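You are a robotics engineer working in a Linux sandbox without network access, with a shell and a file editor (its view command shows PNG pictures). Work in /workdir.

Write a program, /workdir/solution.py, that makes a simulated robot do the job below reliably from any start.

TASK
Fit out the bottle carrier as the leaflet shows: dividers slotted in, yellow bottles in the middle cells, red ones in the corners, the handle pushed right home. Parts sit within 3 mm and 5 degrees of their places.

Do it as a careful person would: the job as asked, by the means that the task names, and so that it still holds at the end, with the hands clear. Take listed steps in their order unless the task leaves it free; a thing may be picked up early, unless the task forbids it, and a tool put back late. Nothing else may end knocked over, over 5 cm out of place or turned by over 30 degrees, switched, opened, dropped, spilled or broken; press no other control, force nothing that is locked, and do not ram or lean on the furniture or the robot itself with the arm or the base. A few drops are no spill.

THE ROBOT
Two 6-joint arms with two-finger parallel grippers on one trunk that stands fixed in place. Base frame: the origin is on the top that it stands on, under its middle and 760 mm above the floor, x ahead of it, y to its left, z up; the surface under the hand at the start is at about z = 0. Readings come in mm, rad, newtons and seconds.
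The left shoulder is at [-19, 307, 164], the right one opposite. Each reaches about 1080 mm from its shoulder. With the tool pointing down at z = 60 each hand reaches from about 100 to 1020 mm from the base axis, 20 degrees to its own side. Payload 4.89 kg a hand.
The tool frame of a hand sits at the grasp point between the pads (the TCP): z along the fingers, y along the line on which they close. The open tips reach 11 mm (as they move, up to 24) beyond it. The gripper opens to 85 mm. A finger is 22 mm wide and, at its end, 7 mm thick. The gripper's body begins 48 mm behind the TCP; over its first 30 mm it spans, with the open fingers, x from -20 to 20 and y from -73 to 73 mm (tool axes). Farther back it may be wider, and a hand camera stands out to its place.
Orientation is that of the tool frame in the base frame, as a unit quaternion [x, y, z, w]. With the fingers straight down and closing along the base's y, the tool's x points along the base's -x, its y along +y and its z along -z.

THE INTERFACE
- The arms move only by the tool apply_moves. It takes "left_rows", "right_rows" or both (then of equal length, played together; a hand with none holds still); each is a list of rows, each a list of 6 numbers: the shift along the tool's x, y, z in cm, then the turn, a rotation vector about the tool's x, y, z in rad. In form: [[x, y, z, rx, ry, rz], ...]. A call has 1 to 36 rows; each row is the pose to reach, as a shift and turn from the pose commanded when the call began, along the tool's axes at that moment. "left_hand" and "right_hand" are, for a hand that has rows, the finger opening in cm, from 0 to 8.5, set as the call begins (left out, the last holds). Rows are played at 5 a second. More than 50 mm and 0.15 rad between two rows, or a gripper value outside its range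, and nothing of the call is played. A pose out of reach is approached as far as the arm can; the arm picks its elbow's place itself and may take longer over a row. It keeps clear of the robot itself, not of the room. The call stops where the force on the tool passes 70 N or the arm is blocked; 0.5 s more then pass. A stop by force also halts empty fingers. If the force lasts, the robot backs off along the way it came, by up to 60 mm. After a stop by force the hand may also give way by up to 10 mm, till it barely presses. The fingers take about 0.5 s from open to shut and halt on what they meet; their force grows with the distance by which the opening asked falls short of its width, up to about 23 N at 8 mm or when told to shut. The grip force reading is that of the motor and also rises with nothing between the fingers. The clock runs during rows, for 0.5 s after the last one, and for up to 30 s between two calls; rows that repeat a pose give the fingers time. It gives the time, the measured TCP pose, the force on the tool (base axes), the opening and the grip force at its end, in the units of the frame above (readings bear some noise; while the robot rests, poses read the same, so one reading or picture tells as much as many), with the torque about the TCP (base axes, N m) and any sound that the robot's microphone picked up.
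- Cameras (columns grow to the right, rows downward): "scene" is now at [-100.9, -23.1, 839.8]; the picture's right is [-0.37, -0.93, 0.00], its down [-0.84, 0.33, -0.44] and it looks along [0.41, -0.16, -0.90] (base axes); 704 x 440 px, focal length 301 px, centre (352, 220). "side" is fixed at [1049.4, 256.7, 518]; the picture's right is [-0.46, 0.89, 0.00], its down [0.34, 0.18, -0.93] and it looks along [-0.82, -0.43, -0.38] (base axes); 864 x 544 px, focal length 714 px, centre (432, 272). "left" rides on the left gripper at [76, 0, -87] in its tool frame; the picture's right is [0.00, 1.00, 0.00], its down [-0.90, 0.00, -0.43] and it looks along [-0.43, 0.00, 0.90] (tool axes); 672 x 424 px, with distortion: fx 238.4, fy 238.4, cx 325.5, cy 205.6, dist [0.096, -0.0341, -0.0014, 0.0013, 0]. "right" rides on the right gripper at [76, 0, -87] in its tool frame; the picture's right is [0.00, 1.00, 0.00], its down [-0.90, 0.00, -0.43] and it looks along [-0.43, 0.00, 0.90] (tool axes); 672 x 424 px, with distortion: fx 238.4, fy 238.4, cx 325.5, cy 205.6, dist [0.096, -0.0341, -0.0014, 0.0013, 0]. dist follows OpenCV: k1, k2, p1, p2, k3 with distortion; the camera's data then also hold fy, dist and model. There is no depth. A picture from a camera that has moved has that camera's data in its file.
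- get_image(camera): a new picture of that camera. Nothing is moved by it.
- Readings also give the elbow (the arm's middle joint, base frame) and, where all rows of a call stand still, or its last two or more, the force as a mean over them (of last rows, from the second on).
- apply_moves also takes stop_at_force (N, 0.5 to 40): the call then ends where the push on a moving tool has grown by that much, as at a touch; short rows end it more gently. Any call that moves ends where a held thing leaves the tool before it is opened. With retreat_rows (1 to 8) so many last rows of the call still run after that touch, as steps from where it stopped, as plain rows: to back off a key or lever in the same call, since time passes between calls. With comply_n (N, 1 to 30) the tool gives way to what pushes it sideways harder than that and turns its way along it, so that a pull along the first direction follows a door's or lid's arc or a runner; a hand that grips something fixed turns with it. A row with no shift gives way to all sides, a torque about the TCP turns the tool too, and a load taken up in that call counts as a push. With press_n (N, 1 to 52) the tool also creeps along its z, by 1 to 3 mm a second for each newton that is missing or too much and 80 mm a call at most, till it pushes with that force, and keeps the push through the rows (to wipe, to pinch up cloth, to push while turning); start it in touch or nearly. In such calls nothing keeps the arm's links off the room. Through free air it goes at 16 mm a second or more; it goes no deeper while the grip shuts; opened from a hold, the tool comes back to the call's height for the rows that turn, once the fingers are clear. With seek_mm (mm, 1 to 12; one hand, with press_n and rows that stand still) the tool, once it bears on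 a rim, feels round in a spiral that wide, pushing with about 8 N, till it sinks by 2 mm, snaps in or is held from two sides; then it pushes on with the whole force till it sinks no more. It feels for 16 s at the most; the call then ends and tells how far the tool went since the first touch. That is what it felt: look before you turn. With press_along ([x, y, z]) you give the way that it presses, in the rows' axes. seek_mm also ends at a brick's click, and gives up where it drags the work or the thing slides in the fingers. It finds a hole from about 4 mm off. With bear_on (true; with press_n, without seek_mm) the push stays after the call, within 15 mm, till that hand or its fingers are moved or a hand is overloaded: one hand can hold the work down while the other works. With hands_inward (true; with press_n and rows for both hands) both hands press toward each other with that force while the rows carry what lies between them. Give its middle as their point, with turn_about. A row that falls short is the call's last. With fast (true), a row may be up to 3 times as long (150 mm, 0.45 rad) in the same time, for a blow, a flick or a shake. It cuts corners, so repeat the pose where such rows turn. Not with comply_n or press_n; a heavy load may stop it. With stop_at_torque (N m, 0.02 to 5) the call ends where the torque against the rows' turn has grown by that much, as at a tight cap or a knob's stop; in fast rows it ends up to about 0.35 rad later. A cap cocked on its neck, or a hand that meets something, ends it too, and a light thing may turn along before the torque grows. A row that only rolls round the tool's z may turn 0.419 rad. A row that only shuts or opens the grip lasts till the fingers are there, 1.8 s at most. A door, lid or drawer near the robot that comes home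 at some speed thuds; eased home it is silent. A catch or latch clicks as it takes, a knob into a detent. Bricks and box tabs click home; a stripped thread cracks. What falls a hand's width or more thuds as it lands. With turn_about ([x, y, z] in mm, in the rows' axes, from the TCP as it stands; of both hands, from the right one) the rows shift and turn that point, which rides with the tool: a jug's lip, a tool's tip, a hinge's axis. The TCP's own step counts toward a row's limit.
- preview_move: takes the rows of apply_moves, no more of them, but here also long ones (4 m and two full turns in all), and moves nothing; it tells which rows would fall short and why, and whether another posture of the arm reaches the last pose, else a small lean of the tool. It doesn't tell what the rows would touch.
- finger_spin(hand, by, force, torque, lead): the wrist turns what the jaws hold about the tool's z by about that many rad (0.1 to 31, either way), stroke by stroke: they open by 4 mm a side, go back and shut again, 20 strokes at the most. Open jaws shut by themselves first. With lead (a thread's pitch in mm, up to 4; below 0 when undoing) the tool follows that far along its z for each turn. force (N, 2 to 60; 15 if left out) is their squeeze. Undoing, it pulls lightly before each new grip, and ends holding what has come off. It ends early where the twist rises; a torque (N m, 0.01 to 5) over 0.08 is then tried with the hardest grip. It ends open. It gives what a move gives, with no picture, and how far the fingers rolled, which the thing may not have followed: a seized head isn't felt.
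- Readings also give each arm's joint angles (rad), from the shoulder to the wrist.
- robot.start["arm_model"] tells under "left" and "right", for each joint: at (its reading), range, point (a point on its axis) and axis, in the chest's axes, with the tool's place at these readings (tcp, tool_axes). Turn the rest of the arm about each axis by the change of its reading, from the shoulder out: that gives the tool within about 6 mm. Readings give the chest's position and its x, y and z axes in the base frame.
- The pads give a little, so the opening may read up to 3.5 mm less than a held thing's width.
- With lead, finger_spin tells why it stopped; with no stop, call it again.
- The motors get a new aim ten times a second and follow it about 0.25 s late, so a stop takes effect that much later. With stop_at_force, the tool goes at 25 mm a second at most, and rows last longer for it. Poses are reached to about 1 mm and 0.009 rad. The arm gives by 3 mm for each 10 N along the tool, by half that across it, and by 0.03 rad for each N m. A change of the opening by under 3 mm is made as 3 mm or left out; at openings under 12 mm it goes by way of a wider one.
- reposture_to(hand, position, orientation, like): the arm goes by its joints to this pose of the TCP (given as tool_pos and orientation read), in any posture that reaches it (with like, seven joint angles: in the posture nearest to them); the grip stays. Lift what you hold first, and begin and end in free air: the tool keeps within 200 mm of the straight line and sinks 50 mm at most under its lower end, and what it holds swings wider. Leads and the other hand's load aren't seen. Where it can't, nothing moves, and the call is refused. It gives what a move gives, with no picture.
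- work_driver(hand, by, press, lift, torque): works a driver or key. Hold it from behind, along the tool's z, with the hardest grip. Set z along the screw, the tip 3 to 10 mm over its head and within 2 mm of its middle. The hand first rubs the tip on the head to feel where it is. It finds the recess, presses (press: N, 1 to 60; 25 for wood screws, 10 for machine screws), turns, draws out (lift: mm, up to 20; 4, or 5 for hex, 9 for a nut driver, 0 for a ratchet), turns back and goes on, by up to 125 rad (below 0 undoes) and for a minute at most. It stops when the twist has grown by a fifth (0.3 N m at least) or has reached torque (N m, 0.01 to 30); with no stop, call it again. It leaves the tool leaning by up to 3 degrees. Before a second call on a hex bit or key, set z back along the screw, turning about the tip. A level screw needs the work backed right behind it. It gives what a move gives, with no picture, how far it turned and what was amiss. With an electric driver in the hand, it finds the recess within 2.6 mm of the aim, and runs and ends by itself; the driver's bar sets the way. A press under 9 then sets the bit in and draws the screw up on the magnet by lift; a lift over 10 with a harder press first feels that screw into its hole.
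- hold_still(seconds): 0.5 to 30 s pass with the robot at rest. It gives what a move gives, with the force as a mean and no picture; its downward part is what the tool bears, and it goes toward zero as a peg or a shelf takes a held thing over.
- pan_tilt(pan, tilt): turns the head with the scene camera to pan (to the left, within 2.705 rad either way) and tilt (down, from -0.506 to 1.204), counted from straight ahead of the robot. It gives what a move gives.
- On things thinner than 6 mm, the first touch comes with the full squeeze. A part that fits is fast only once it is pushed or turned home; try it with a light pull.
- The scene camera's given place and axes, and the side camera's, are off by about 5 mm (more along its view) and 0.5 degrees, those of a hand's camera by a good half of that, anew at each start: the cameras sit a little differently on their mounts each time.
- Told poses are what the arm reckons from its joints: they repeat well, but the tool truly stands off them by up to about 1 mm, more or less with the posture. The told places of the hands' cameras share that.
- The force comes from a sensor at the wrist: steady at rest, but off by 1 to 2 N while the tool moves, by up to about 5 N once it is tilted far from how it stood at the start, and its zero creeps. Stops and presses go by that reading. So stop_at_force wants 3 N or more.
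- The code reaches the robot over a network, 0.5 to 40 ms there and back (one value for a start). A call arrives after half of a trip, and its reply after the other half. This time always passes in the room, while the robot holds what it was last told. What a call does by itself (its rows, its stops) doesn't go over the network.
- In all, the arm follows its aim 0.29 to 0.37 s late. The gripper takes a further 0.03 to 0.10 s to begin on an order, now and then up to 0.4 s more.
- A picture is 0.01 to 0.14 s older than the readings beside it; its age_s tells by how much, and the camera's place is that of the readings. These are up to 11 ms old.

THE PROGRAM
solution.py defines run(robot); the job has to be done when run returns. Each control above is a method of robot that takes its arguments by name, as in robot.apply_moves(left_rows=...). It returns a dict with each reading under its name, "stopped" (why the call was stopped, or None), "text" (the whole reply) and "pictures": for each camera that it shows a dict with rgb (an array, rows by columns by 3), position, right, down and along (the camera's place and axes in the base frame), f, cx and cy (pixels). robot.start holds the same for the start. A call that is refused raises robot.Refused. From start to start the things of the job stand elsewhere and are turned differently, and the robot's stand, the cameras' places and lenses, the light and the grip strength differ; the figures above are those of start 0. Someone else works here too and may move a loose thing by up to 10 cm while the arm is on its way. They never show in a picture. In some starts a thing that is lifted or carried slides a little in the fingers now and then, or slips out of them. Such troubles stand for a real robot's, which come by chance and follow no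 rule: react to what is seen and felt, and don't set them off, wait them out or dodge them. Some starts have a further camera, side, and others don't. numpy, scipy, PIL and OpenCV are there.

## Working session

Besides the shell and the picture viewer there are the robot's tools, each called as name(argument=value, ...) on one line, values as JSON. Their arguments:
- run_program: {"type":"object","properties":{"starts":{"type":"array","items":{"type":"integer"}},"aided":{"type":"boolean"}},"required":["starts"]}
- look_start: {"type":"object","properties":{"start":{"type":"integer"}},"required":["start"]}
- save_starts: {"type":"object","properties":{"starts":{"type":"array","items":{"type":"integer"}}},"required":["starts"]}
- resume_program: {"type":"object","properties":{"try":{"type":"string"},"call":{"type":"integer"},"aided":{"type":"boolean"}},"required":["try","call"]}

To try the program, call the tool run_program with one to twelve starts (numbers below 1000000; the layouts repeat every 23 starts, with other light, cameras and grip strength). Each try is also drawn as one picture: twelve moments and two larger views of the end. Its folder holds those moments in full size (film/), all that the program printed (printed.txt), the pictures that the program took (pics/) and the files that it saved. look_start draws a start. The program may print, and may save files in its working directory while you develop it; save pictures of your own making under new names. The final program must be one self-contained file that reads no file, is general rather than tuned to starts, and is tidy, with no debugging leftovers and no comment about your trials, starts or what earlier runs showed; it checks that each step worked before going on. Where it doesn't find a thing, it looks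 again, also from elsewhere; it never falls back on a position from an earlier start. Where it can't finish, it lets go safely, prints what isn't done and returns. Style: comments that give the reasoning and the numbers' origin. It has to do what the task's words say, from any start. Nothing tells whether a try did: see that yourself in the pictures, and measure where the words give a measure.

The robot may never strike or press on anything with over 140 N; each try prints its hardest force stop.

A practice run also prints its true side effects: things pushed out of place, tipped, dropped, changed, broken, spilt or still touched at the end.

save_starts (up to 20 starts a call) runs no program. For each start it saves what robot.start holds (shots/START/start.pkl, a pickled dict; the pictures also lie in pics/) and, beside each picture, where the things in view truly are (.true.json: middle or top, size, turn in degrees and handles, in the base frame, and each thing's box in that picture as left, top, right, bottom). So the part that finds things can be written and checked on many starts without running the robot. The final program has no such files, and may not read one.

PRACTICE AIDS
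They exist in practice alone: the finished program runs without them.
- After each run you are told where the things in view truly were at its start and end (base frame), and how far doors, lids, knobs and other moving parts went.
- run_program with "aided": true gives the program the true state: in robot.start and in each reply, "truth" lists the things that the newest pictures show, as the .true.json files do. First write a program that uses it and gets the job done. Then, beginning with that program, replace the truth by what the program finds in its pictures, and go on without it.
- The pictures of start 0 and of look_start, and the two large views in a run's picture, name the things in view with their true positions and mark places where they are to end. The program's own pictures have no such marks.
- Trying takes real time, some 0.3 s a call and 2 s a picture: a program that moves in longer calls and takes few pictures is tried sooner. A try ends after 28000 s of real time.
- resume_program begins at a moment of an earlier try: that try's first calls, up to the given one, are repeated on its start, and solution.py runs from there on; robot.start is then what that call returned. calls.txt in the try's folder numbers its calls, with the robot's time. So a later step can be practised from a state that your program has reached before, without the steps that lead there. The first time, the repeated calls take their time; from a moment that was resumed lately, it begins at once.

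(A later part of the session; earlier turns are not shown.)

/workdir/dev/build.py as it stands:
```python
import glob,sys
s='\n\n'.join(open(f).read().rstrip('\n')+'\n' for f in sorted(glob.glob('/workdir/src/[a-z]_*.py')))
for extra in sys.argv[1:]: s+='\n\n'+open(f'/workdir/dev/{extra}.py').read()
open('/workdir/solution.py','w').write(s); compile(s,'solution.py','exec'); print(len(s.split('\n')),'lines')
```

View /workdir/dev/m.png

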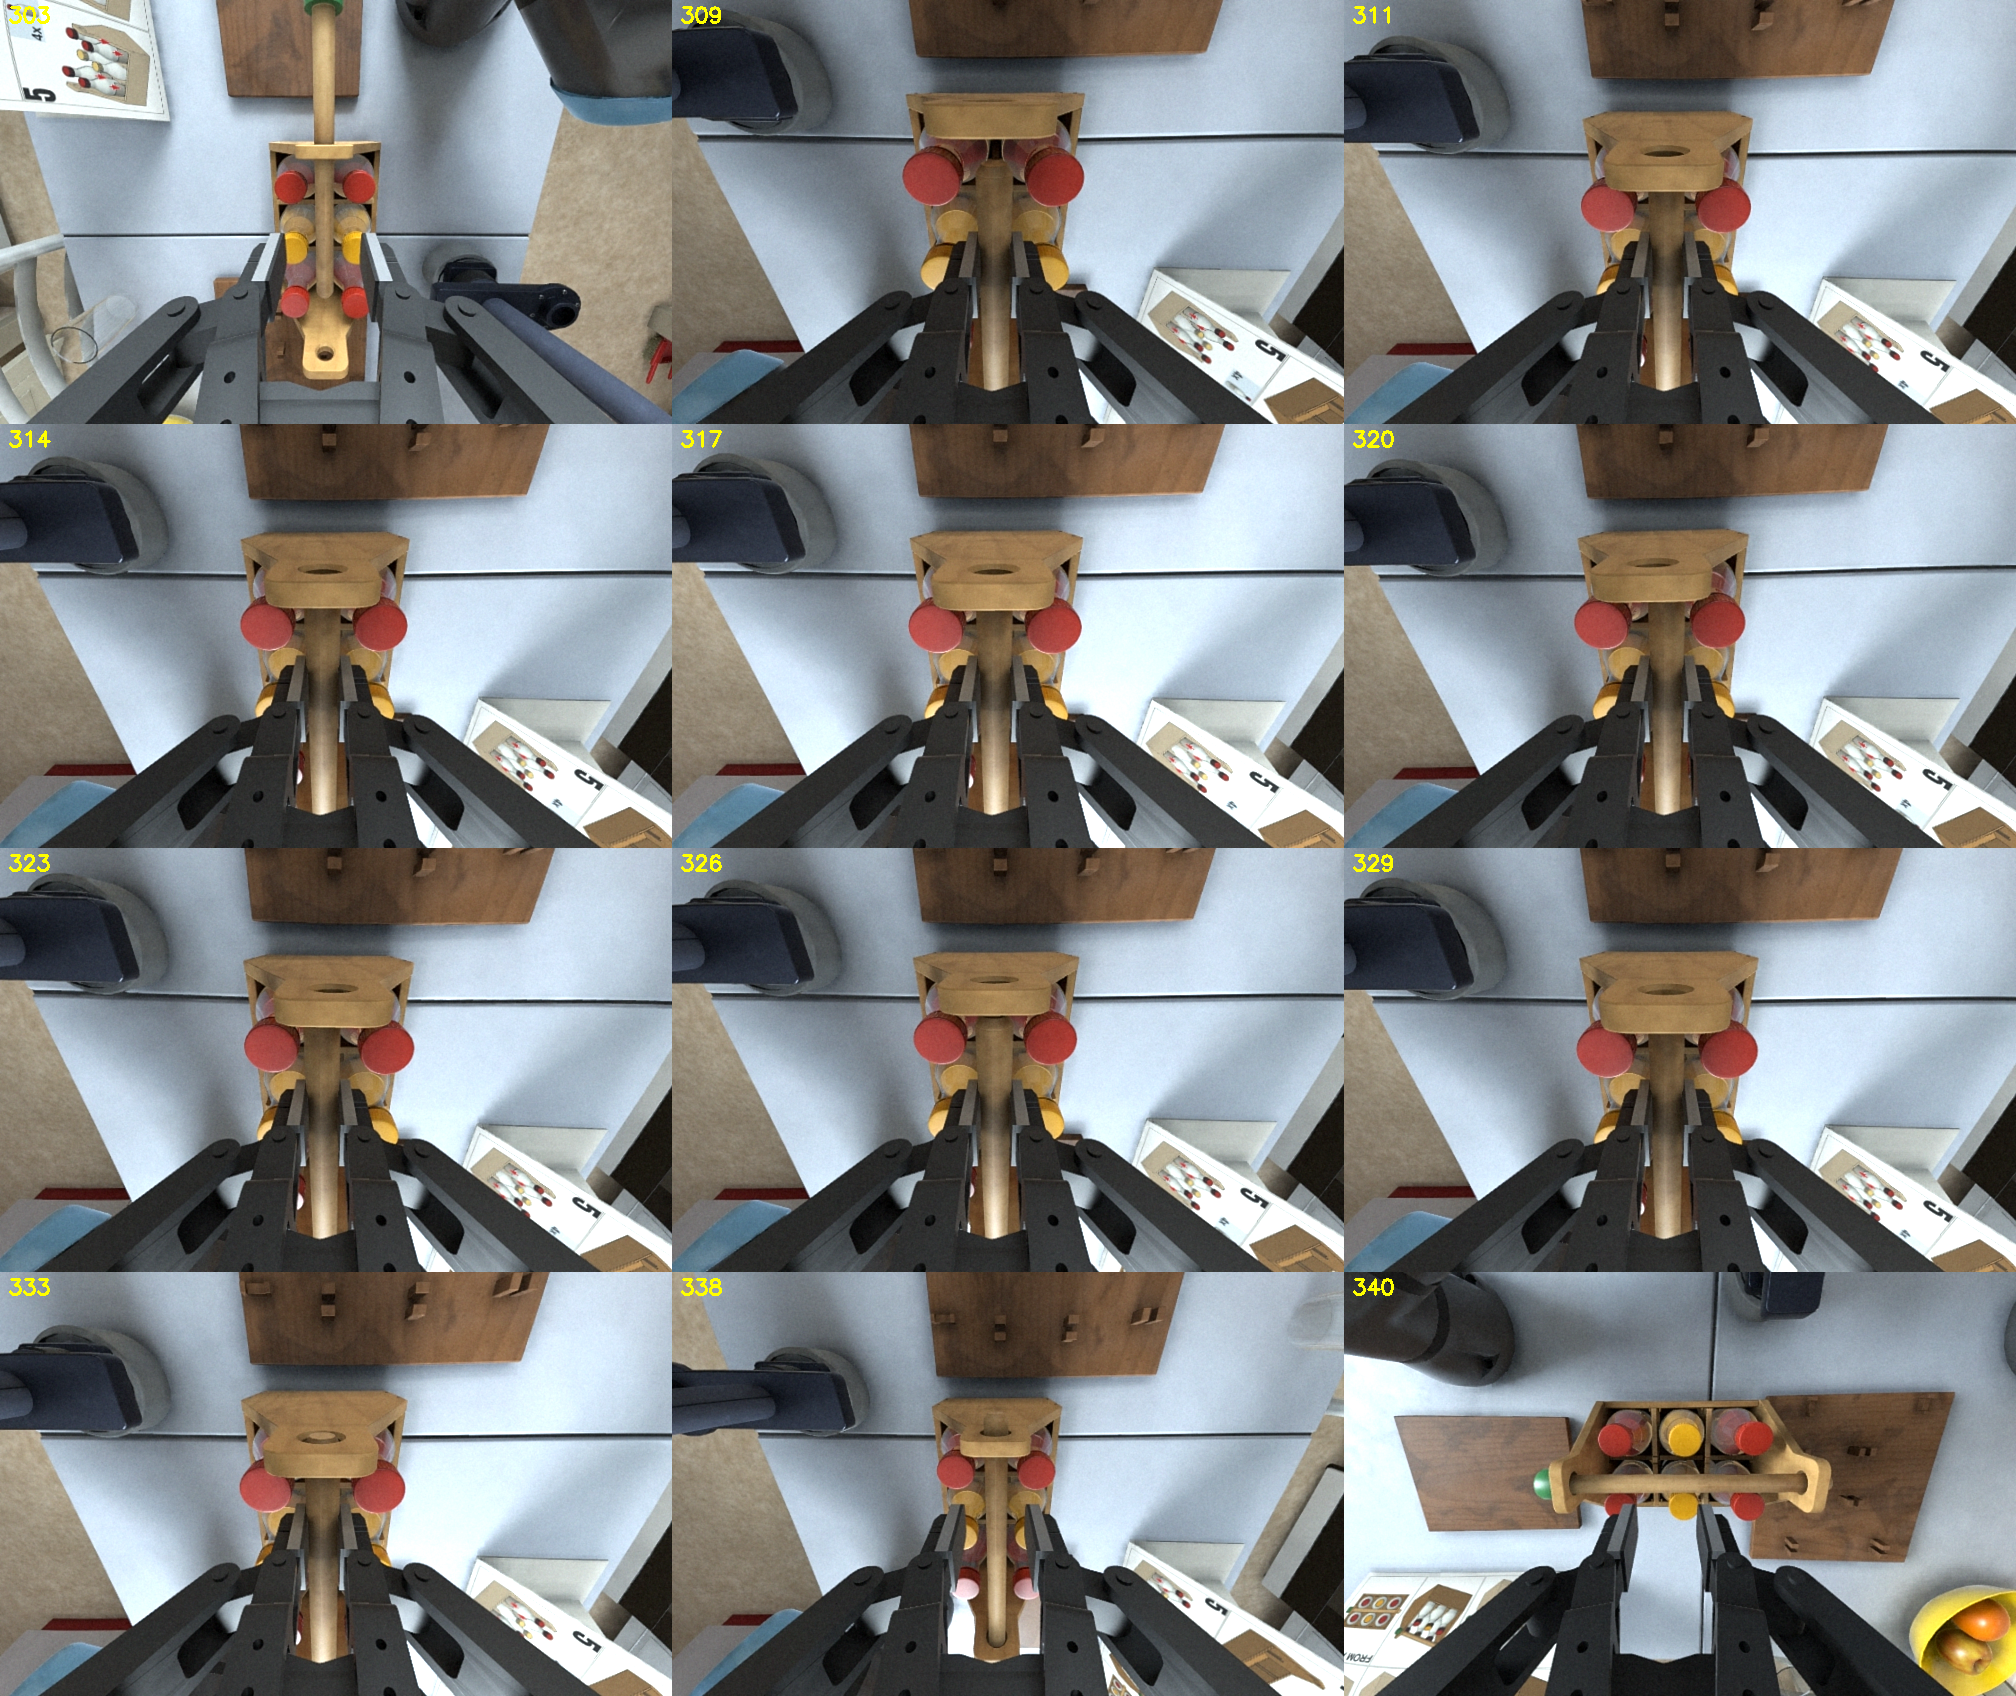

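```bash
cd /workdir/dev; cp ../solution.py ../solution_v8.py; python build.py tail
```

```text
2000 lines
```

run_program(starts=[214,229], aided=true)

```text
start 214: the program ran to its end; ended at 723 s after 285 calls; force stops 0; side effects: none; picture: runs/047_start214/film.png
truly, at the start (base frame, mm): long divider middle [391.0, 151.0, 52.0], turned -90.0 degrees; short divider middle [268.0, 162.0, 60.0], turned 0.0 degrees; short divider middle [267.0, 72.0, 60.0], turned 0.0 degrees; carrier handle middle [164.0, 151.0, 31.0], turned 180.0 degrees; small red bottle middle [319.0, -408.0, 97.0], turned -107.0 degrees; small yellow bottle middle [319.0, -496.0, 97.0], turned -90.0 degrees; small red bottle middle [309.0, -291.0, 97.0], turned 170.0 degrees; small red bottle middle [225.0, -497.0, 97.0], turned -107.0 degrees; small yellow bottle middle [224.0, -321.0, 97.0], turned -90.0 degrees; small red bottle middle [225.0, -409.0, 97.0], turned -73.0 degrees; bottle board middle [272.0, -408.0, 7.0], turned -90.0 degrees; bottle carrier leaflet middle [551.0, -459.0, 133.0], turned -91.0 degrees; bottle carrier middle [225.0, -117.0, 110.0], turned -90.0 degrees; glass middle [600.0, 77.0, 45.0], turned 179.0 degrees; divider board middle [286.0, 152.0, 19.0], turned -90.0 degrees
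truly, at the end (base frame, mm): long divider middle [225.0, -113.0, 46.0], turned -90.0 degrees; short divider middle [226.0, -146.0, 54.0], turned 0.0 degrees; short divider middle [226.0, -80.0, 54.0], turned 0.0 degrees; carrier handle middle [225.0, -116.0, 199.0], turned 180.0 degrees; small red bottle middle [192.0, -178.0, 91.0], turned -61.0 degrees; small yellow bottle middle [193.0, -112.0, 91.0], turned -15.0 degrees; small red bottle middle [258.0, -179.0, 91.0], turned -156.0 degrees; small red bottle middle [192.0, -47.0, 91.0], turned 179.0 degrees; small yellow bottle middle [258.0, -114.0, 91.0], turned -45.0 degrees; small red bottle middle [258.0, -47.0, 91.0], turned -116.0 degrees
The carrier is fitted out.

start 229: the program ran to its end; ended at 713 s after 274 calls; force stops 0; side effects: none; picture: runs/047_start229/film.png
truly, at the start (base frame, mm): long divider middle [376.0, 151.0, 52.0], turned -86.0 degrees; short divider middle [253.0, 152.0, 60.0], turned 4.0 degrees; short divider middle [259.0, 62.0, 60.0], turned 4.0 degrees; carrier handle middle [150.0, 134.0, 31.0], turned -176.0 degrees; small red bottle middle [317.0, -387.0, 97.0], turned -107.0 degrees; small yellow bottle middle [317.0, -475.0, 97.0], turned -90.0 degrees; small red bottle middle [317.0, -300.0, 97.0], turned -74.0 degrees; small red bottle middle [223.0, -475.0, 97.0], turned -107.0 degrees; small yellow bottle middle [223.0, -299.0, 97.0], turned -90.0 degrees; small red bottle middle [223.0, -387.0, 97.0], turned -73.0 degrees; bottle carrier middle [225.0, -117.0, 110.0], turned -90.0 degrees; bottle board middle [270.0, -387.0, 7.0], turned -90.0 degrees; bottle carrier leaflet middle [539.0, -435.0, 133.0], turned -90.0 degrees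; divider board middle [271.0, 143.0, 19.0], turned -86.0 degrees; glass middle [606.0, 100.0, 45.0], turned 167.0 degrees
truly, at the end (base frame, mm): long divider middle [225.0, -116.0, 46.0], turned -90.0 degrees; short divider middle [225.0, -83.0, 54.0], turned 0.0 degrees; short divider middle [225.0, -149.0, 54.0], turned 0.0 degrees; carrier handle middle [225.0, -119.0, 199.0], turned -180.0 degrees; small red bottle middle [192.0, -182.0, 91.0], turned -62.0 degrees; small yellow bottle middle [192.0, -117.0, 91.0], turned -30.0 degrees; small red bottle middle [258.0, -182.0, 91.0], turned -43.0 degrees; small red bottle middle [258.0, -50.0, 91.0], turned -122.0 degrees; small yellow bottle middle [258.0, -115.0, 91.0], turned -60.0 degrees; small red bottle middle [191.0, -51.0, 91.0], turned -163.0 degrees
The red bottle: it slipped from the fingers. Looking again.
The carrier is fitted out.
```

```bash
cd /workdir; sed -n '/STEP (.handle/,$p' runs/047_start214/log.txt | sed -n '/push_home/,$p' | cut -c1-200; echo; sed -n '/STEP (.long/,/STEP (.short/p' runs/047_start229/log.txt | grep -v "fit carrier" | cut -c1-200; sed -n 20,60p runs/046_start229/calls.txt | tr '\n' ';'
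```

```text
  r t652.6 n16 f p[225.5, -131.5, 301.2] F[0.3, 0.5, 0.4] M[-0.06, 0.03, 0.01] w40.3 travel<push_home<settle 
PIC 081_push_home right push_home<settle<_step cpu 45
  r t656.6 n16 f p[225.4, -166.2, 300.5] F[0.3, 1.2, 0.0] M[-0.17, 0.06, 0.0] w40.3 travel<push_home<settle 
PIC 082_push_home right push_home<settle<_step cpu 45
      fit carrier s0.84 n376 [-0.3, -0.2, -0.7, -0.1] sd[0.1, 0.08, 0.18, 0.07] ERR[0.1, 0.5, -0.2] tilt 0/0.0 dyaw 0.2 fit
      fit carrier s0.83 n376 [-0.4, -0.3, -0.7, -0.1] sd[0.1, 0.08, 0.18, 0.07] ERR[0.1, 0.5, -0.2] tilt 0/0.0 dyaw 0.2 fit
      fit handle s0.61 n260 [-24.2, -0.1, -0.0, 0.5, 0.0] sd[0.62, 0.08, 0.26, 0.34, 0.08] ERR[0.4, -15.3, -0.5] tilt 90/90.5 push_home
      fit handle s0.73 n286 [1.4, -0.1, -0.1, 0.5, 0.0] sd[0.31, 0.07, 0.22, 0.26, 0.06] ERR[0.3, -0.9, -0.1] tilt 90/90.5 push_home
      fit handle s0.50 n311 [14.1, -0.1, -0.1, 0.2, 0.0] sd[0.36, 0.09, 0.26, 0.36, 0.09] ERR[0.3, 26.4, -0.1] tilt 90/90.2 push_home
      fit handle s0.48 n254 [-20.6, -0.1, -0.0, 0.0, -0.1] sd[0.28, 0.14, 0.3, 0.31, 0.12] ERR[0.1, 98.1, -0.2] tilt 90/90.0 push_home
CHOSE handle [225.0, -208.0, 199.0] 11.5 ('right', [-12.0, 0.0, 48.0], 'lean', 0.0) cpu 46
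  r t663.8 n28 f p[225.0, -134.8, 281.7] F[0.1, 0.0, 0.7] M[-0.02, 0.02, 0.01] w32.3 travel<push_home<settle 
  r t667.5 n5 f8.0 p[224.0, -134.9, 211.4] F[0.3, 0.5, 0.6] M[-0.04, 0.07, 0.04] w32.3 push_home<settle<_step 
  r t669.4 n4 f p[224.0, -134.9, 211.3] F[0.1, 0.3, 0.7] M[-0.04, 0.04, 0.04] w15.7 grip<shut<push_home 
  r t673.0 n8 f6 p[225.0, -83.4, 210.3] F[0.0, 0.4, 0.5] M[-0.05, 0.04, -0.05] w15.7 leg<advance<push_home 
PIC 083_sight right sight<leg<advance cpu 46
      fit handle s0.67 n85 [0.2, 0.3, 0.2, -0.0, -0.3, -0.1] sd[0.36, 0.08, 0.69, 0.17, 0.73, 0.08] ERR[-0.2, -1.3, -0.4] tilt 89/89.8 measure_load
      fit handle s0.67 n84 [-2.9, 0.3, -0.2, -0.0, -0.1, -0.1] sd[0.54, 0.08, 0.99, 0.17, 1.05, 0.08] ERR[-0.1, -4.4, -0.3] tilt 89/90.0 measure_load
      fit carrier s0.64 n228 [0.1, 0.5, 0.3, 0.1] sd[0.07, 0.13, 0.3, 0.09] ERR[0.6, 0.4, 0.1] tilt 0/0.0 dyaw 0.3 fit
      fit carrier s0.64 n229 [0.2, 0.5, 0.3, 0.1] sd[0.08, 0.13, 0.29, 0.09] ERR[0.6, 0.3, 0.1] tilt 0/0.0 dyaw 0.3 fit
  r t675.5 n7 f6 p[225.3, -65.4, 210.9] F[0.2, 0.5, 0.8] M[-0.01, 0.1, 0.0] w15.7 leg<advance<push_home stopped in row 7 (right hand): TOUCH
PIC 084_sight right sight<leg<advance cpu 46
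      fit handle s0.72 n67 [0.0, -0.0, -0.1, 0.0, -0.2, 0.0] sd[0.67, 0.1, 0.76, 0.17, 0.77, 0.09] ERR[-0.0, -1.3, 0.4] tilt 90/89.7 measure_load
      fit handle s0.72 n67 [-0.0, -0.0, -0.1, 0.0, -0.4, 0.0] sd[2.0, 0.1, 1.22, 0.17, 1.22, 0.09] ERR[-0.0, -1.3, 0.7] tilt 90/89.4 measure_load
      fit carrier s0.66 n286 [0.3, -0.0, 0.5, -0.2] sd[0.1, 0.13, 0.26, 0.07] ERR[0.6, 0.1, 0.6] tilt 0/0.0 dyaw 0.1 fit
      fit carrier s0.65 n286 [0.3, -0.0, 0.5, -0.2] sd[0.1, 0.13, 0.26, 0.07] ERR[0.6, 0.1, 0.6] tilt 0/0.0 dyaw 0.1 fit
  r t677.2 n4 f20.0 p[224.7, -79.4, 215.4] F[0.4, 0.7, -2.0] M[0.1, 0.06, 0.03] w15.7 leg<advance<push_home 
  r t679.3 n7 f6 p[225.2, -67.6, 214.5] F[0.1, 1.2, -1.5] M[0.15, 0.01, 0.01] w15.7 leg<advance<push_home stopped in row 7 (right hand): TOUCH
PIC 085_sight right sight<leg<advance cpu 46
      fit handle s0.72 n69 [0.0, 0.1, 0.4, -0.0, 0.4, -0.0] sd[0.67, 0.09, 0.74, 0.17, 0.75, 0.08] ERR[0.5, -1.5, 1.3] tilt 91/89.9 measure_load
      fit handle s0.74 n70 [0.0, 0.1, 0.6, -0.0, 0.6, -0.0] sd[2.0, 0.09, 1.11, 0.17, 1.11, 0.08] ERR[0.5, -1.5, 0.9] tilt 91/90.1 measure_load
      fit carrier s0.65 n289 [-0.1, 0.2, 0.1, 0.0] sd[0.1, 0.13, 0.27, 0.07] ERR[0.8, 0.2, 0.7] tilt 0/0.0 dyaw 0.1 fit
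      fit carrier s0.65 n288 [-0.1, 0.2, 0.1, 0.0] sd[0.1, 0.13, 0.27, 0.07] ERR[0.8, 0.2, 0.7] tilt 0/0.0 dyaw 0.1 fit
  r t681.1 n4 f20.0 p[225.1, -81.7, 209.2] F[-0.2, 2.0, 2.3] M[-0.37, 0.01, 0.02] w15.7 leg<advance<push_home 
  r t683.2 n7 f6 p[225.4, -68.6, 209.1] F[0.3, 0.6, 2.8] M[-0.37, 0.06, 0.02] w15.7 leg<advance<push_home stopped in row 6 (right hand): TOUCH
PIC 086_sight right sight<leg<advance cpu 46
      fit handle s0.72 n70 [-0.0, -0.2, 0.0, 0.0, -0.2, 0.0] sd[0.67, 0.1, 0.76, 0.17, 0.77, 0.09] ERR[0.5, -0.7, 0.2] tilt 89/88.9 measure_load
      fit handle s0.69 n70 [-0.0, -0.2, 0.1, 0.0, -0.4, 0.0] sd[2.0, 0.1, 1.17, 0.17, 1.16, 0.08] ERR[0.5, -0.7, 0.4] tilt 89/88.6 measure_load
      fit carrier s0.67 n277 [-0.2, -0.2, 0.0, 0.1] sd[0.1, 0.13, 0.26, 0.07] ERR[0.6, 0.4, 0.7] tilt 0/0.0 dyaw 0.2 fit
      fit carrier s0.67 n277 [-0.2, -0.3, 0.0, 0.1] sd[0.1, 0.14, 0.26, 0.07] ERR[0.5, 0.4, 0.7] tilt 0/0.0 dyaw 0.2 fit
  r t685.0 n4 f20.0 p[228.5, -82.5, 211.4] F[-3.2, 3.0, 0.6] M[-0.25, 0.04, -0.43] w15.7 leg<advance<push_home 
  r t687.1 n7 f7 p[228.1, -68.6, 211.7] F[-1.3, 1.8, -1.5] M[0.07, 0.01, -0.16] w15.7 leg<advance<push_home stopped in row 7 (right hand): TOUCH
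PIC 087_sight right sight<leg<advance cpu 46
      fit handle s0.67 n69 [0.0, -0.2, -0.3, 0.0, -0.4, 0.2] sd[0.67, 0.1, 0.78, 0.17, 0.79, 0.09] ERR[0.4, -1.4, -0.2] tilt 90/89.9 measure_load
      fit handle s0.67 n73 [0.0, -0.2, -0.7, 0.0, -0.7, 0.2] sd[2.0, 0.1, 1.19, 0.17, 1.22, 0.09] ERR[0.4, -1.4, 0.6] tilt 90/89.6 measure_load
      fit carrier s0.70 n269 [-0.3, 0.3, 0.2, -0.4] sd[0.09, 0.13, 0.28, 0.07] ERR[-0.2, -0.3, 0.9] tilt 0/0.0 dyaw -0.2 fit
      fit carrier s0.71 n269 [-0.3, 0.3, 0.2, -0.4] sd[0.09, 0.14, 0.28, 0.07] ERR[-0.1, -0.3, 0.9] tilt 0/0.0 dyaw -0.2 fit
  r t688.9 n4 f20.0 p[222.7, -82.1, 212.3] F[3.4, 1.9, -0.6] M[-0.04, 0.09, 0.36] w15.7 leg<advance<push_home 
  r t691.1 n7 f7 p[222.8, -67.7, 212.6] F[2.4, 1.6, -2.0] M[0.15, 0.07, 0.13] w15.7 leg<advance<push_home stopped in row 7 (right hand): TOUCH
PIC 088_sight right sight<leg<advance cpu 47
      fit handle s0.69 n71 [0.0, 0.2, 0.3, -0.0, 0.1, -0.2] sd[0.67, 0.1, 0.78, 0.17, 0.79, 0.09] ERR[-0.1, -0.5, 0.6] tilt 90/89.8 measure_load
      fit handle s0.70 n71 [0.0, 0.3, 1.1, -0.0, -0.2, -0.2] sd[2.0, 0.1, 1.32, 0.17, 1.36, 0.09] ERR[-0.1, -0.5, 0.1] tilt 90/89.5 measure_load
      fit carrier s0.68 n278 [-0.3, 0.0, 0.1, 0.2] sd[0.09, 0.13, 0.27, 0.07] ERR[-0.1, -0.0, 1.0] tilt 0/0.0 dyaw -0.0 fit
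      fit carrier s0.68 n278 [-0.3, 0.1, 0.1, 0.2] sd[0.09, 0.13, 0.27, 0.08] ERR[-0.1, -0.0, 1.0] tilt 0/0.0 dyaw -0.0 fit
  r t692.9 n4 f20.0 p[225.6, -81.3, 220.2] F[0.8, 1.3, -2.1] M[0.17, 0.05, 0.08] w15.7 leg<advance<push_home 
  r t695.0 n7 f7 p[225.7, -68.7, 220.6] F[0.6, 0.6, -0.6] M[-0.06, 0.11, 0.0] w15.7 leg<advance<push_home stopped in row 6 (right hand): TOUCH
PIC 089_sight right sight<leg<advance cpu 47
      fit handle s0.75 n76 [0.0, 0.1, 0.6, -0.0, 1.4, 0.0] sd[0.67, 0.1, 0.76, 0.17, 0.77, 0.09] ERR[0.7, -0.4, 2.3] tilt 93/91.1 measure_load
      fit handle s0.75 n82 [-1.0, 0.0, 0.3, -0.0, 3.0, 0.0] sd[0.73, 0.09, 1.03, 0.17, 0.98, 0.08] ERR[0.6, -1.2, 0.5] tilt 93/92.7 measure_load
      fit carrier s0.73 n282 [-1.8, -0.0, 0.0, -0.2] sd[0.09, 0.12, 0.28, 0.07] ERR[0.9, -0.2, 1.0] tilt 0/0.0 dyaw -0.2 fit
      fit carrier s0.71 n283 [-2.0, 0.0, 0.2, -0.2] sd[0.09, 0.12, 0.28, 0.07] ERR[0.9, -0.1, 1.1] tilt 0/0.0 dyaw -0.2 fit
  r t696.8 n4 f20.0 p[225.8, -81.2, 204.8] F[1.0, 2.2, 2.5] M[-0.43, 0.15, 0.01] w15.7 leg<advance<push_home 
  r t699.0 n7 f7 p[225.9, -66.5, 205.1] F[0.4, 0.3, -0.2] M[0.02, 0.04, 0.01] w15.7 leg<advance<push_home stopped in row 6 (right hand): TOUCH
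PIC 090_sight right sight<leg<advance cpu 47
      fit handle s0.71 n69 [0.0, -0.2, -0.6, 0.0, -1.1, 0.0] sd[0.67, 0.1, 0.76, 0.17, 0.8, 0.09] ERR[-0.2, -1.6, -1.8] tilt 88/88.9 measure_load
      fit handle s0.70 n66 [-0.0, -0.2, -0.7, 0.0, -2.7, 0.0] sd[2.0, 0.1, 1.22, 0.17, 1.26, 0.09] ERR[-0.2, -1.7, 0.4] tilt 88/87.3 measure_load
      fit carrier s0.68 n271 [-0.8, -0.2, -0.1, 0.0] sd[0.09, 0.14, 0.25, 0.07] ERR[0.7, -0.4, 0.9] tilt 0/0.0 dyaw -0.2 fit
      fit carrier s0.65 n270 [-1.0, -0.1, -0.1, -0.0] sd[0.09, 0.14, 0.26, 0.07] ERR[0.7, -0.2, 0.9] tilt 0/0.0 dyaw -0.2 fit
  r t700.8 n4 f20.0 p[225.8, -80.9, 211.2] F[0.0, 1.1, -1.8] M[0.06, 0.06, -0.04] w15.7 leg<advance<push_home 
  r t703.3 n7 f12 p[225.6, -55.7, 211.7] F[0.4, 0.2, -1.1] M[0.19, 0.05, 0.02] w15.7 leg<advance<push_home 
PIC 091_sight right sight<leg<advance cpu 47
      fit handle s0.66 n74 [0.9, 0.1, 0.2, -0.0, -0.8, -0.0] sd[0.33, 0.1, 0.72, 0.17, 0.73, 0.09] ERR[0.7, 0.3, -0.2] tilt 90/89.6 measure_load
      fit handle s0.69 n74 [1.2, 0.1, -0.4, -0.0, -0.6, -0.0] sd[0.5, 0.1, 1.19, 0.17, 1.1, 0.09] ERR[0.8, 0.7, 0.2] tilt 90/89.7 measure_load
      fit carrier s0.70 n297 [0.1, 0.3, -0.3, -0.0] sd[0.1, 0.13, 0.24, 0.07] ERR[1.0, -0.5, 0.6] tilt 0/0.0 dyaw -0.2 fit
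      fit carrier s0.70 n296 [0.1, 0.3, -0.3, -0.0] sd[0.1, 0.13, 0.24, 0.07] ERR[1.0, -0.5, 0.6] tilt 0/0.0 dyaw -0.2 fit
  r t705.6 n7 f12 p[225.7, -44.6, 212.1] F[0.5, 0.1, -0.1] M[0.02, 0.09, 0.02] w15.7 leg<advance<push_home 
  r t707.0 n7 f8.0 p[225.5, -43.5, 211.6] F[0.5, 0.9, 0.4] M[-0.16, 0.04, 0.01] w15.7 leg<advance<push_home stopped in row 4 (right hand): TOUCH
  r t708.7 n4 f p[225.5, -43.7, 211.5] F[0.7, 0.5, 0.1] M[-0.07, 0.08, 0.01] w32.3 grip<release<push_home 
  r t710.6 n6 f p[225.3, -44.2, 268.5] F[0.3, 0.5, -0.2] M[-0.05, 0.04, -0.01] w32.3 rise<push_home<settle 
PIC 092_shows right shows<settle<_step cpu 48
      fit carrier s0.69 n366 [-0.2, -0.3, -0.1, 0.0] sd[0.12, 0.11, 0.28, 0.07] ERR[0.7, -0.3, 0.6] tilt 0/0.0 dyaw -0.2 fit
      fit carrier s0.69 n367 [-0.2, -0.3, -0.0, 0.0] sd[0.13, 0.11, 0.28, 0.07] ERR[0.7, -0.2, 0.6] tilt 0/0.0 dyaw -0.2 fit
      fit handle s0.75 n105 [0.5, -0.3, 0.1] sd[0.11, 0.66, 1.29] ERR[0.6, -3.9, 0.5] tilt 90/90.0 shows
  r t714.7 n16 f p[225.7, -129.1, 300.5] F[0.7, 1.3, 0.1] M[-0.16, 0.11, 0.02] w32.3 travel<shows<settle 
PIC 093_shows right shows<settle<_step cpu 48
      fit carrier s0.82 n375 [-0.6, 0.0, -0.7, 0.0] sd[0.1, 0.08, 0.18, 0.07] ERR[0.7, 0.3, -0.1] tilt 0/0.0 dyaw -0.2 fit
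      fit carrier s0.82 n375 [-0.6, 0.0, -0.7, 0.0] sd[0.1, 0.08, 0.18, 0.07] ERR[0.7, 0.4, -0.1] tilt 0/0.0 dyaw -0.2 fit
      fit handle s0.72 n111 [0.9, 1.4, -0.8] sd[0.4, 0.79, 1.27] ERR[1.0, -1.6, -1.0] tilt 90/90.0 shows
  r t718.8 n16 f p[225.9, -163.8, 300.6] F[1.0, 1.3, 0.3] M[-0.16, 0.15, -0.03] w32.3 travel<shows<settle 
PIC 094_shows right shows<settle<_step cpu 48
      fit carrier s0.81 n327 [-0.3, 0.1, -0.2, 0.0] sd[0.1, 0.12, 0.23, 0.07] ERR[0.8, 0.7, -0.3] tilt 0/0.0 dyaw -0.2 fit
      fit carrier s0.82 n327 [-0.3, 0.1, -0.2, 0.0] sd[0.1, 0.12, 0.23, 0.07] ERR[0.8, 0.7, -0.3] tilt 0/0.0 dyaw -0.2 fit
      fit handle s0.68 n128 [0.4, 2.4, -0.1] sd[0.13, 0.18, 1.38] ERR[0.5, -0.3, -0.5] tilt 90/90.0 shows
SETTLED True
  r t723.3 n18 f p[400.4, -286.2, 730.2] F[0.7, -0.9, -1.5] M[0.13, -0.1, 0.12] w32.3 travel<park 
>>> The carrier is fitted out.

=== STEP ('long', None) [0.0, 0.0, 8.0]
CHOSE long [376.0, 151.0, 51.0] 11.1 ('left', [0.0, 0.0, 64.0], 'lean', 12.0) cpu 14
  l t72.3 n15 f p[376.4, 150.8, 267.9] F[-0.1, 0.8, 0.4] M[-0.11, -0.01, -0.01] w35.3 travel<reach<take 
PIC 012_review left review<reach<take cpu 14
      fit short s0.78 n125 [0.1, -0.1, 0.0, 0.1] sd[0.29, 0.25, 0.41, 0.29] ERR[0.6, 0.7, 0.2] tilt 0/0.0 dyaw 0.1 fit
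      fit short s0.78 n125 [0.1, -0.1, 0.0, 0.1] sd[0.38, 0.32, 0.48, 0.3] ERR[0.7, 0.7, 0.2] tilt 0/0.0 dyaw 0.1 fit
      fit short s0.78 n162 [0.8, -0.5, -0.2, -0.2] sd[0.29, 0.15, 0.45, 0.17] ERR[-0.1, 0.2, -0.1] tilt 0/0.0 dyaw 0.0 fit
      fit short s0.78 n161 [1.3, -0.5, 0.0, -0.2] sd[0.34, 0.16, 0.48, 0.18] ERR[0.4, 0.3, 0.2] tilt 0/0.0 dyaw 0.1 fit
      fit long s0.85 n71 [0.0, -0.2, -0.0, -0.4] sd[0.21, 0.25, 0.44, 0.28] ERR[0.6, 0.0, -0.9] tilt 0/0.0 dyaw 0.3 fit
      fit long s0.87 n71 [0.0, -0.4, -0.0, -0.4] sd[0.23, 0.28, 0.45, 0.29] ERR[0.8, 0.0, -0.9] tilt 0/0.0 dyaw 0.2 fit
  l t79.4 n10 f8.0 p[376.6, 151.0, 132.7] F[0.7, 0.9, 0.3] M[-0.13, 0.11, 0.0] w35.3 reach<take<_step 
PIC 013_review left review<reach<take cpu 15
      fit short s0.64 n70 [-0.0, -0.2, -0.1, -0.0] sd[0.38, 0.34, 0.29, 0.36] ERR[0.6, 0.5, 0.1] tilt 0/0.0 dyaw 0.1 fit
      fit short s0.66 n70 [-0.3, -0.6, -0.3, -0.3] sd[0.64, 0.52, 0.42, 0.43] ERR[0.4, 0.0, -0.1] tilt 0/0.0 dyaw -0.1 fit
      fit short s0.82 n168 [0.2, -0.0, -0.0, -0.0] sd[0.26, 0.13, 0.31, 0.11] ERR[0.1, 0.2, -0.1] tilt 0/0.0 dyaw -0.0 fit
      fit short s0.82 n168 [0.3, 0.0, 0.1, -0.0] sd[0.32, 0.15, 0.36, 0.11] ERR[0.2, 0.2, -0.0] tilt 0/0.0 dyaw -0.0 fit
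      fit long s0.88 n71 [0.2, -0.1, 0.4, -0.1] sd[0.12, 0.16, 0.26, 0.17] ERR[0.8, 0.2, -0.5] tilt 0/0.0 dyaw 0.2 fit
      fit long s0.88 n71 [0.2, -0.2, 0.4, -0.1] sd[0.13, 0.17, 0.26, 0.17] ERR[0.8, 0.2, -0.5] tilt 0/0.0 dyaw 0.2 fit
  l t83.3 n8 f8.0 p[376.6, 151.3, 78.0] F[0.1, 0.2, 0.9] M[-0.03, 0.03, -0.01] w35.3 reach<take<_step 
  l t85.0 n4 f p[376.5, 151.2, 78.0] F[-0.4, 0.3, 0.9] M[-0.04, 0.1, -0.08] w6.1 grip<shut<take 
  l t87.2 n8 f p[376.7, 151.4, 127.8] F[-0.1, 0.8, -0.9] M[-0.07, 0.03, -0.04] w6.1 take<_step 
  l t100.2 n15 f20.0 p[351.1, -115.6, 156.4] F[0.8, 0.6, -1.2] M[-0.05, 0.12, -0.01] w6.1 travel<carry<arrive 
PIC 014_sight left sight<arrive<_step cpu 15
      fit long s0.83 n55 [-0.0, 0.0, -0.2, 0.0, 0.0, -0.0] sd[0.09, 0.16, 0.12, 0.16, 0.19, 0.12] ERR[0.2, 0.4, 0.0] tilt 0/0.3 dyaw -0.6 measure_load
      fit long s0.80 n55 [-0.0, 0.0, -0.2, 0.0, 0.0, -0.0] sd[0.09, 0.16, 0.12, 0.16, 0.2, 0.12] ERR[0.2, 0.4, 0.0] tilt 0/0.3 dyaw -0.6 measure_load
  l t107.0 n9 f6 p[224.9, -116.4, 156.8] F[1.3, 0.4, -1.0] M[-0.02, 0.19, 0.02] w6.1 leg<advance<_step 
PIC 015_sight left sight<leg<advance cpu 15
      fit long s0.76 n58 [0.0, 0.1, 0.3, 0.0, 0.1, -0.0] sd[0.09, 0.16, 0.12, 0.16, 0.2, 0.12] ERR[-0.1, 0.7, 0.1] tilt 0/0.4 dyaw -0.6 measure_load
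      fit long s0.76 n58 [0.0, 0.1, 0.3, 0.0, 0.2, -0.0] sd[0.09, 0.16, 0.12, 0.16, 0.2, 0.12] ERR[-0.1, 0.7, 0.1] tilt 0/0.4 dyaw -0.5 measure_load
  l t110.3 n12 f6 p[225.1, -116.2, 157.3] F[0.4, 0.7, 0.5] M[-0.11, 0.06, -0.01] w6.1 leg<advance<_step 
PIC 016_sight left sight<leg<advance cpu 16
      fit long s0.78 n56 [-0.2, 0.1, -0.2, 0.0, 0.1, -0.0] sd[0.09, 0.16, 0.12, 0.16, 0.19, 0.12] ERR[0.3, 0.5, -0.2] tilt 0/0.1 dyaw -0.0 measure_load
      fit long s0.78 n55 [-1.0, 0.1, 0.6, 0.0, -0.9, -0.0] sd[0.09, 0.16, 0.13, 0.16, 0.2, 0.11] ERR[0.3, -0.5, -1.1] tilt 0/1.1 dyaw 0.0 measure_load
  l t113.0 n7 f6 p[225.1, -116.1, 133.7] F[0.2, 0.6, -0.2] M[-0.08, 0.08, -0.02] w6.1 leg<advance<_step 
PIC 017_sight left sight<leg<advance cpu 16
      fit long s0.69 n55 [0.1, 0.0, -0.2, 0.0, -0.0, -0.0] sd[0.09, 0.16, 0.13, 0.16, 0.2, 0.11] ERR[0.4, 0.7, 0.4] tilt 0/0.2 dyaw 0.0 measure_load
      fit long s0.67 n55 [-0.7, -0.0, 0.7, -0.0, -1.0, -0.0] sd[0.1, 0.16, 0.13, 0.16, 0.21, 0.11] ERR[0.3, -0.3, -0.5] tilt 0/1.1 dyaw 0.0 measure_load
  l t117.2 n8 f12 p[225.6, -115.8, 72.5] F[0.7, 0.2, 1.6] M[0.08, 0.12, 0.02] w6.1 leg<advance<_step 
  l t118.7 n6 f8.0 p[225.6, -115.9, 72.2] F[0.5, 0.1, 1.6] M[0.15, 0.08, -0.01] w6.1 leg<advance<_step stopped in row 5 (left hand): TOUCH
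  l t120.4 n4 f p[225.6, -115.9, 72.2] F[0.5, 0.1, 0.4] M[0.0, 0.08, 0.0] w16.0 grip<release<_step 
  l t123.3 n11 f p[225.2, -115.5, 267.9] F[0.5, 0.9, -0.7] M[-0.09, 0.1, -0.01] w16.0 rise<_step 
  l t125.6 n8 f p[225.1, -115.3, 267.7] F[0.6, -0.1, -0.4] M[0.03, 0.09, -0.03] w0.0 travel<press<press_down 
  l t133.2 n7 f12 p[225.8, -115.8, 106.9] F[0.1, -0.1, 0.7] M[0.04, 0.04, -0.01] w0.0 press<press_down<settle stopped in row 7 (left hand): TOUCH
  l t135.9 n10 f p[225.5, -115.0, 267.7] F[0.1, 0.0, -0.7] M[0.01, 0.02, -0.03] w0.0 rise<press<press_down 
PRESSED -0.09999999999999432
SETTLED True
=== STEP ('short', None) [33.0, 0.0, 8.0]
20 44.2 s apply_moves;21 44.2 s get_image;22 50.6 s apply_moves;23 50.6 s get_image;24 55.2 s apply_moves;25 55.2 s get_image;26 57.1 s apply_moves;27 57.2 s get_image;28 72.2 s apply_moves;29 72.3 s get_image;30 79.3 s apply_moves;31 79.3 s get_image;32 83.2 s apply_moves;33 84.8 s apply_moves;34 87.1 s apply_moves;35 100.1 s apply_moves;36 100.1 s get_image;37 102.2 s apply_moves;38 102.3 s get_image;39 108.2 s apply_moves;40 108.2 s get_image;41 110.3 s apply_moves;42 110.3 s get_image;43 116.2 s apply_moves;44 116.2 s get_image;45 118.2 s apply_moves;46 118.3 s get_image;47 124.1 s apply_moves;48 124.1 s get_image;49 127.2 s apply_moves;50 146.8 s apply_moves;51 146.8 s get_image;52 149.1 s apply_moves;53 150.8 s apply_moves;54 153.2 s apply_moves;55 155.3 s apply_moves;56 157.4 s apply_moves;57 161.7 s apply_moves;58 162.7 s pan_tilt;59 162.7 s get_image;60 166.5 s apply_moves;
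```

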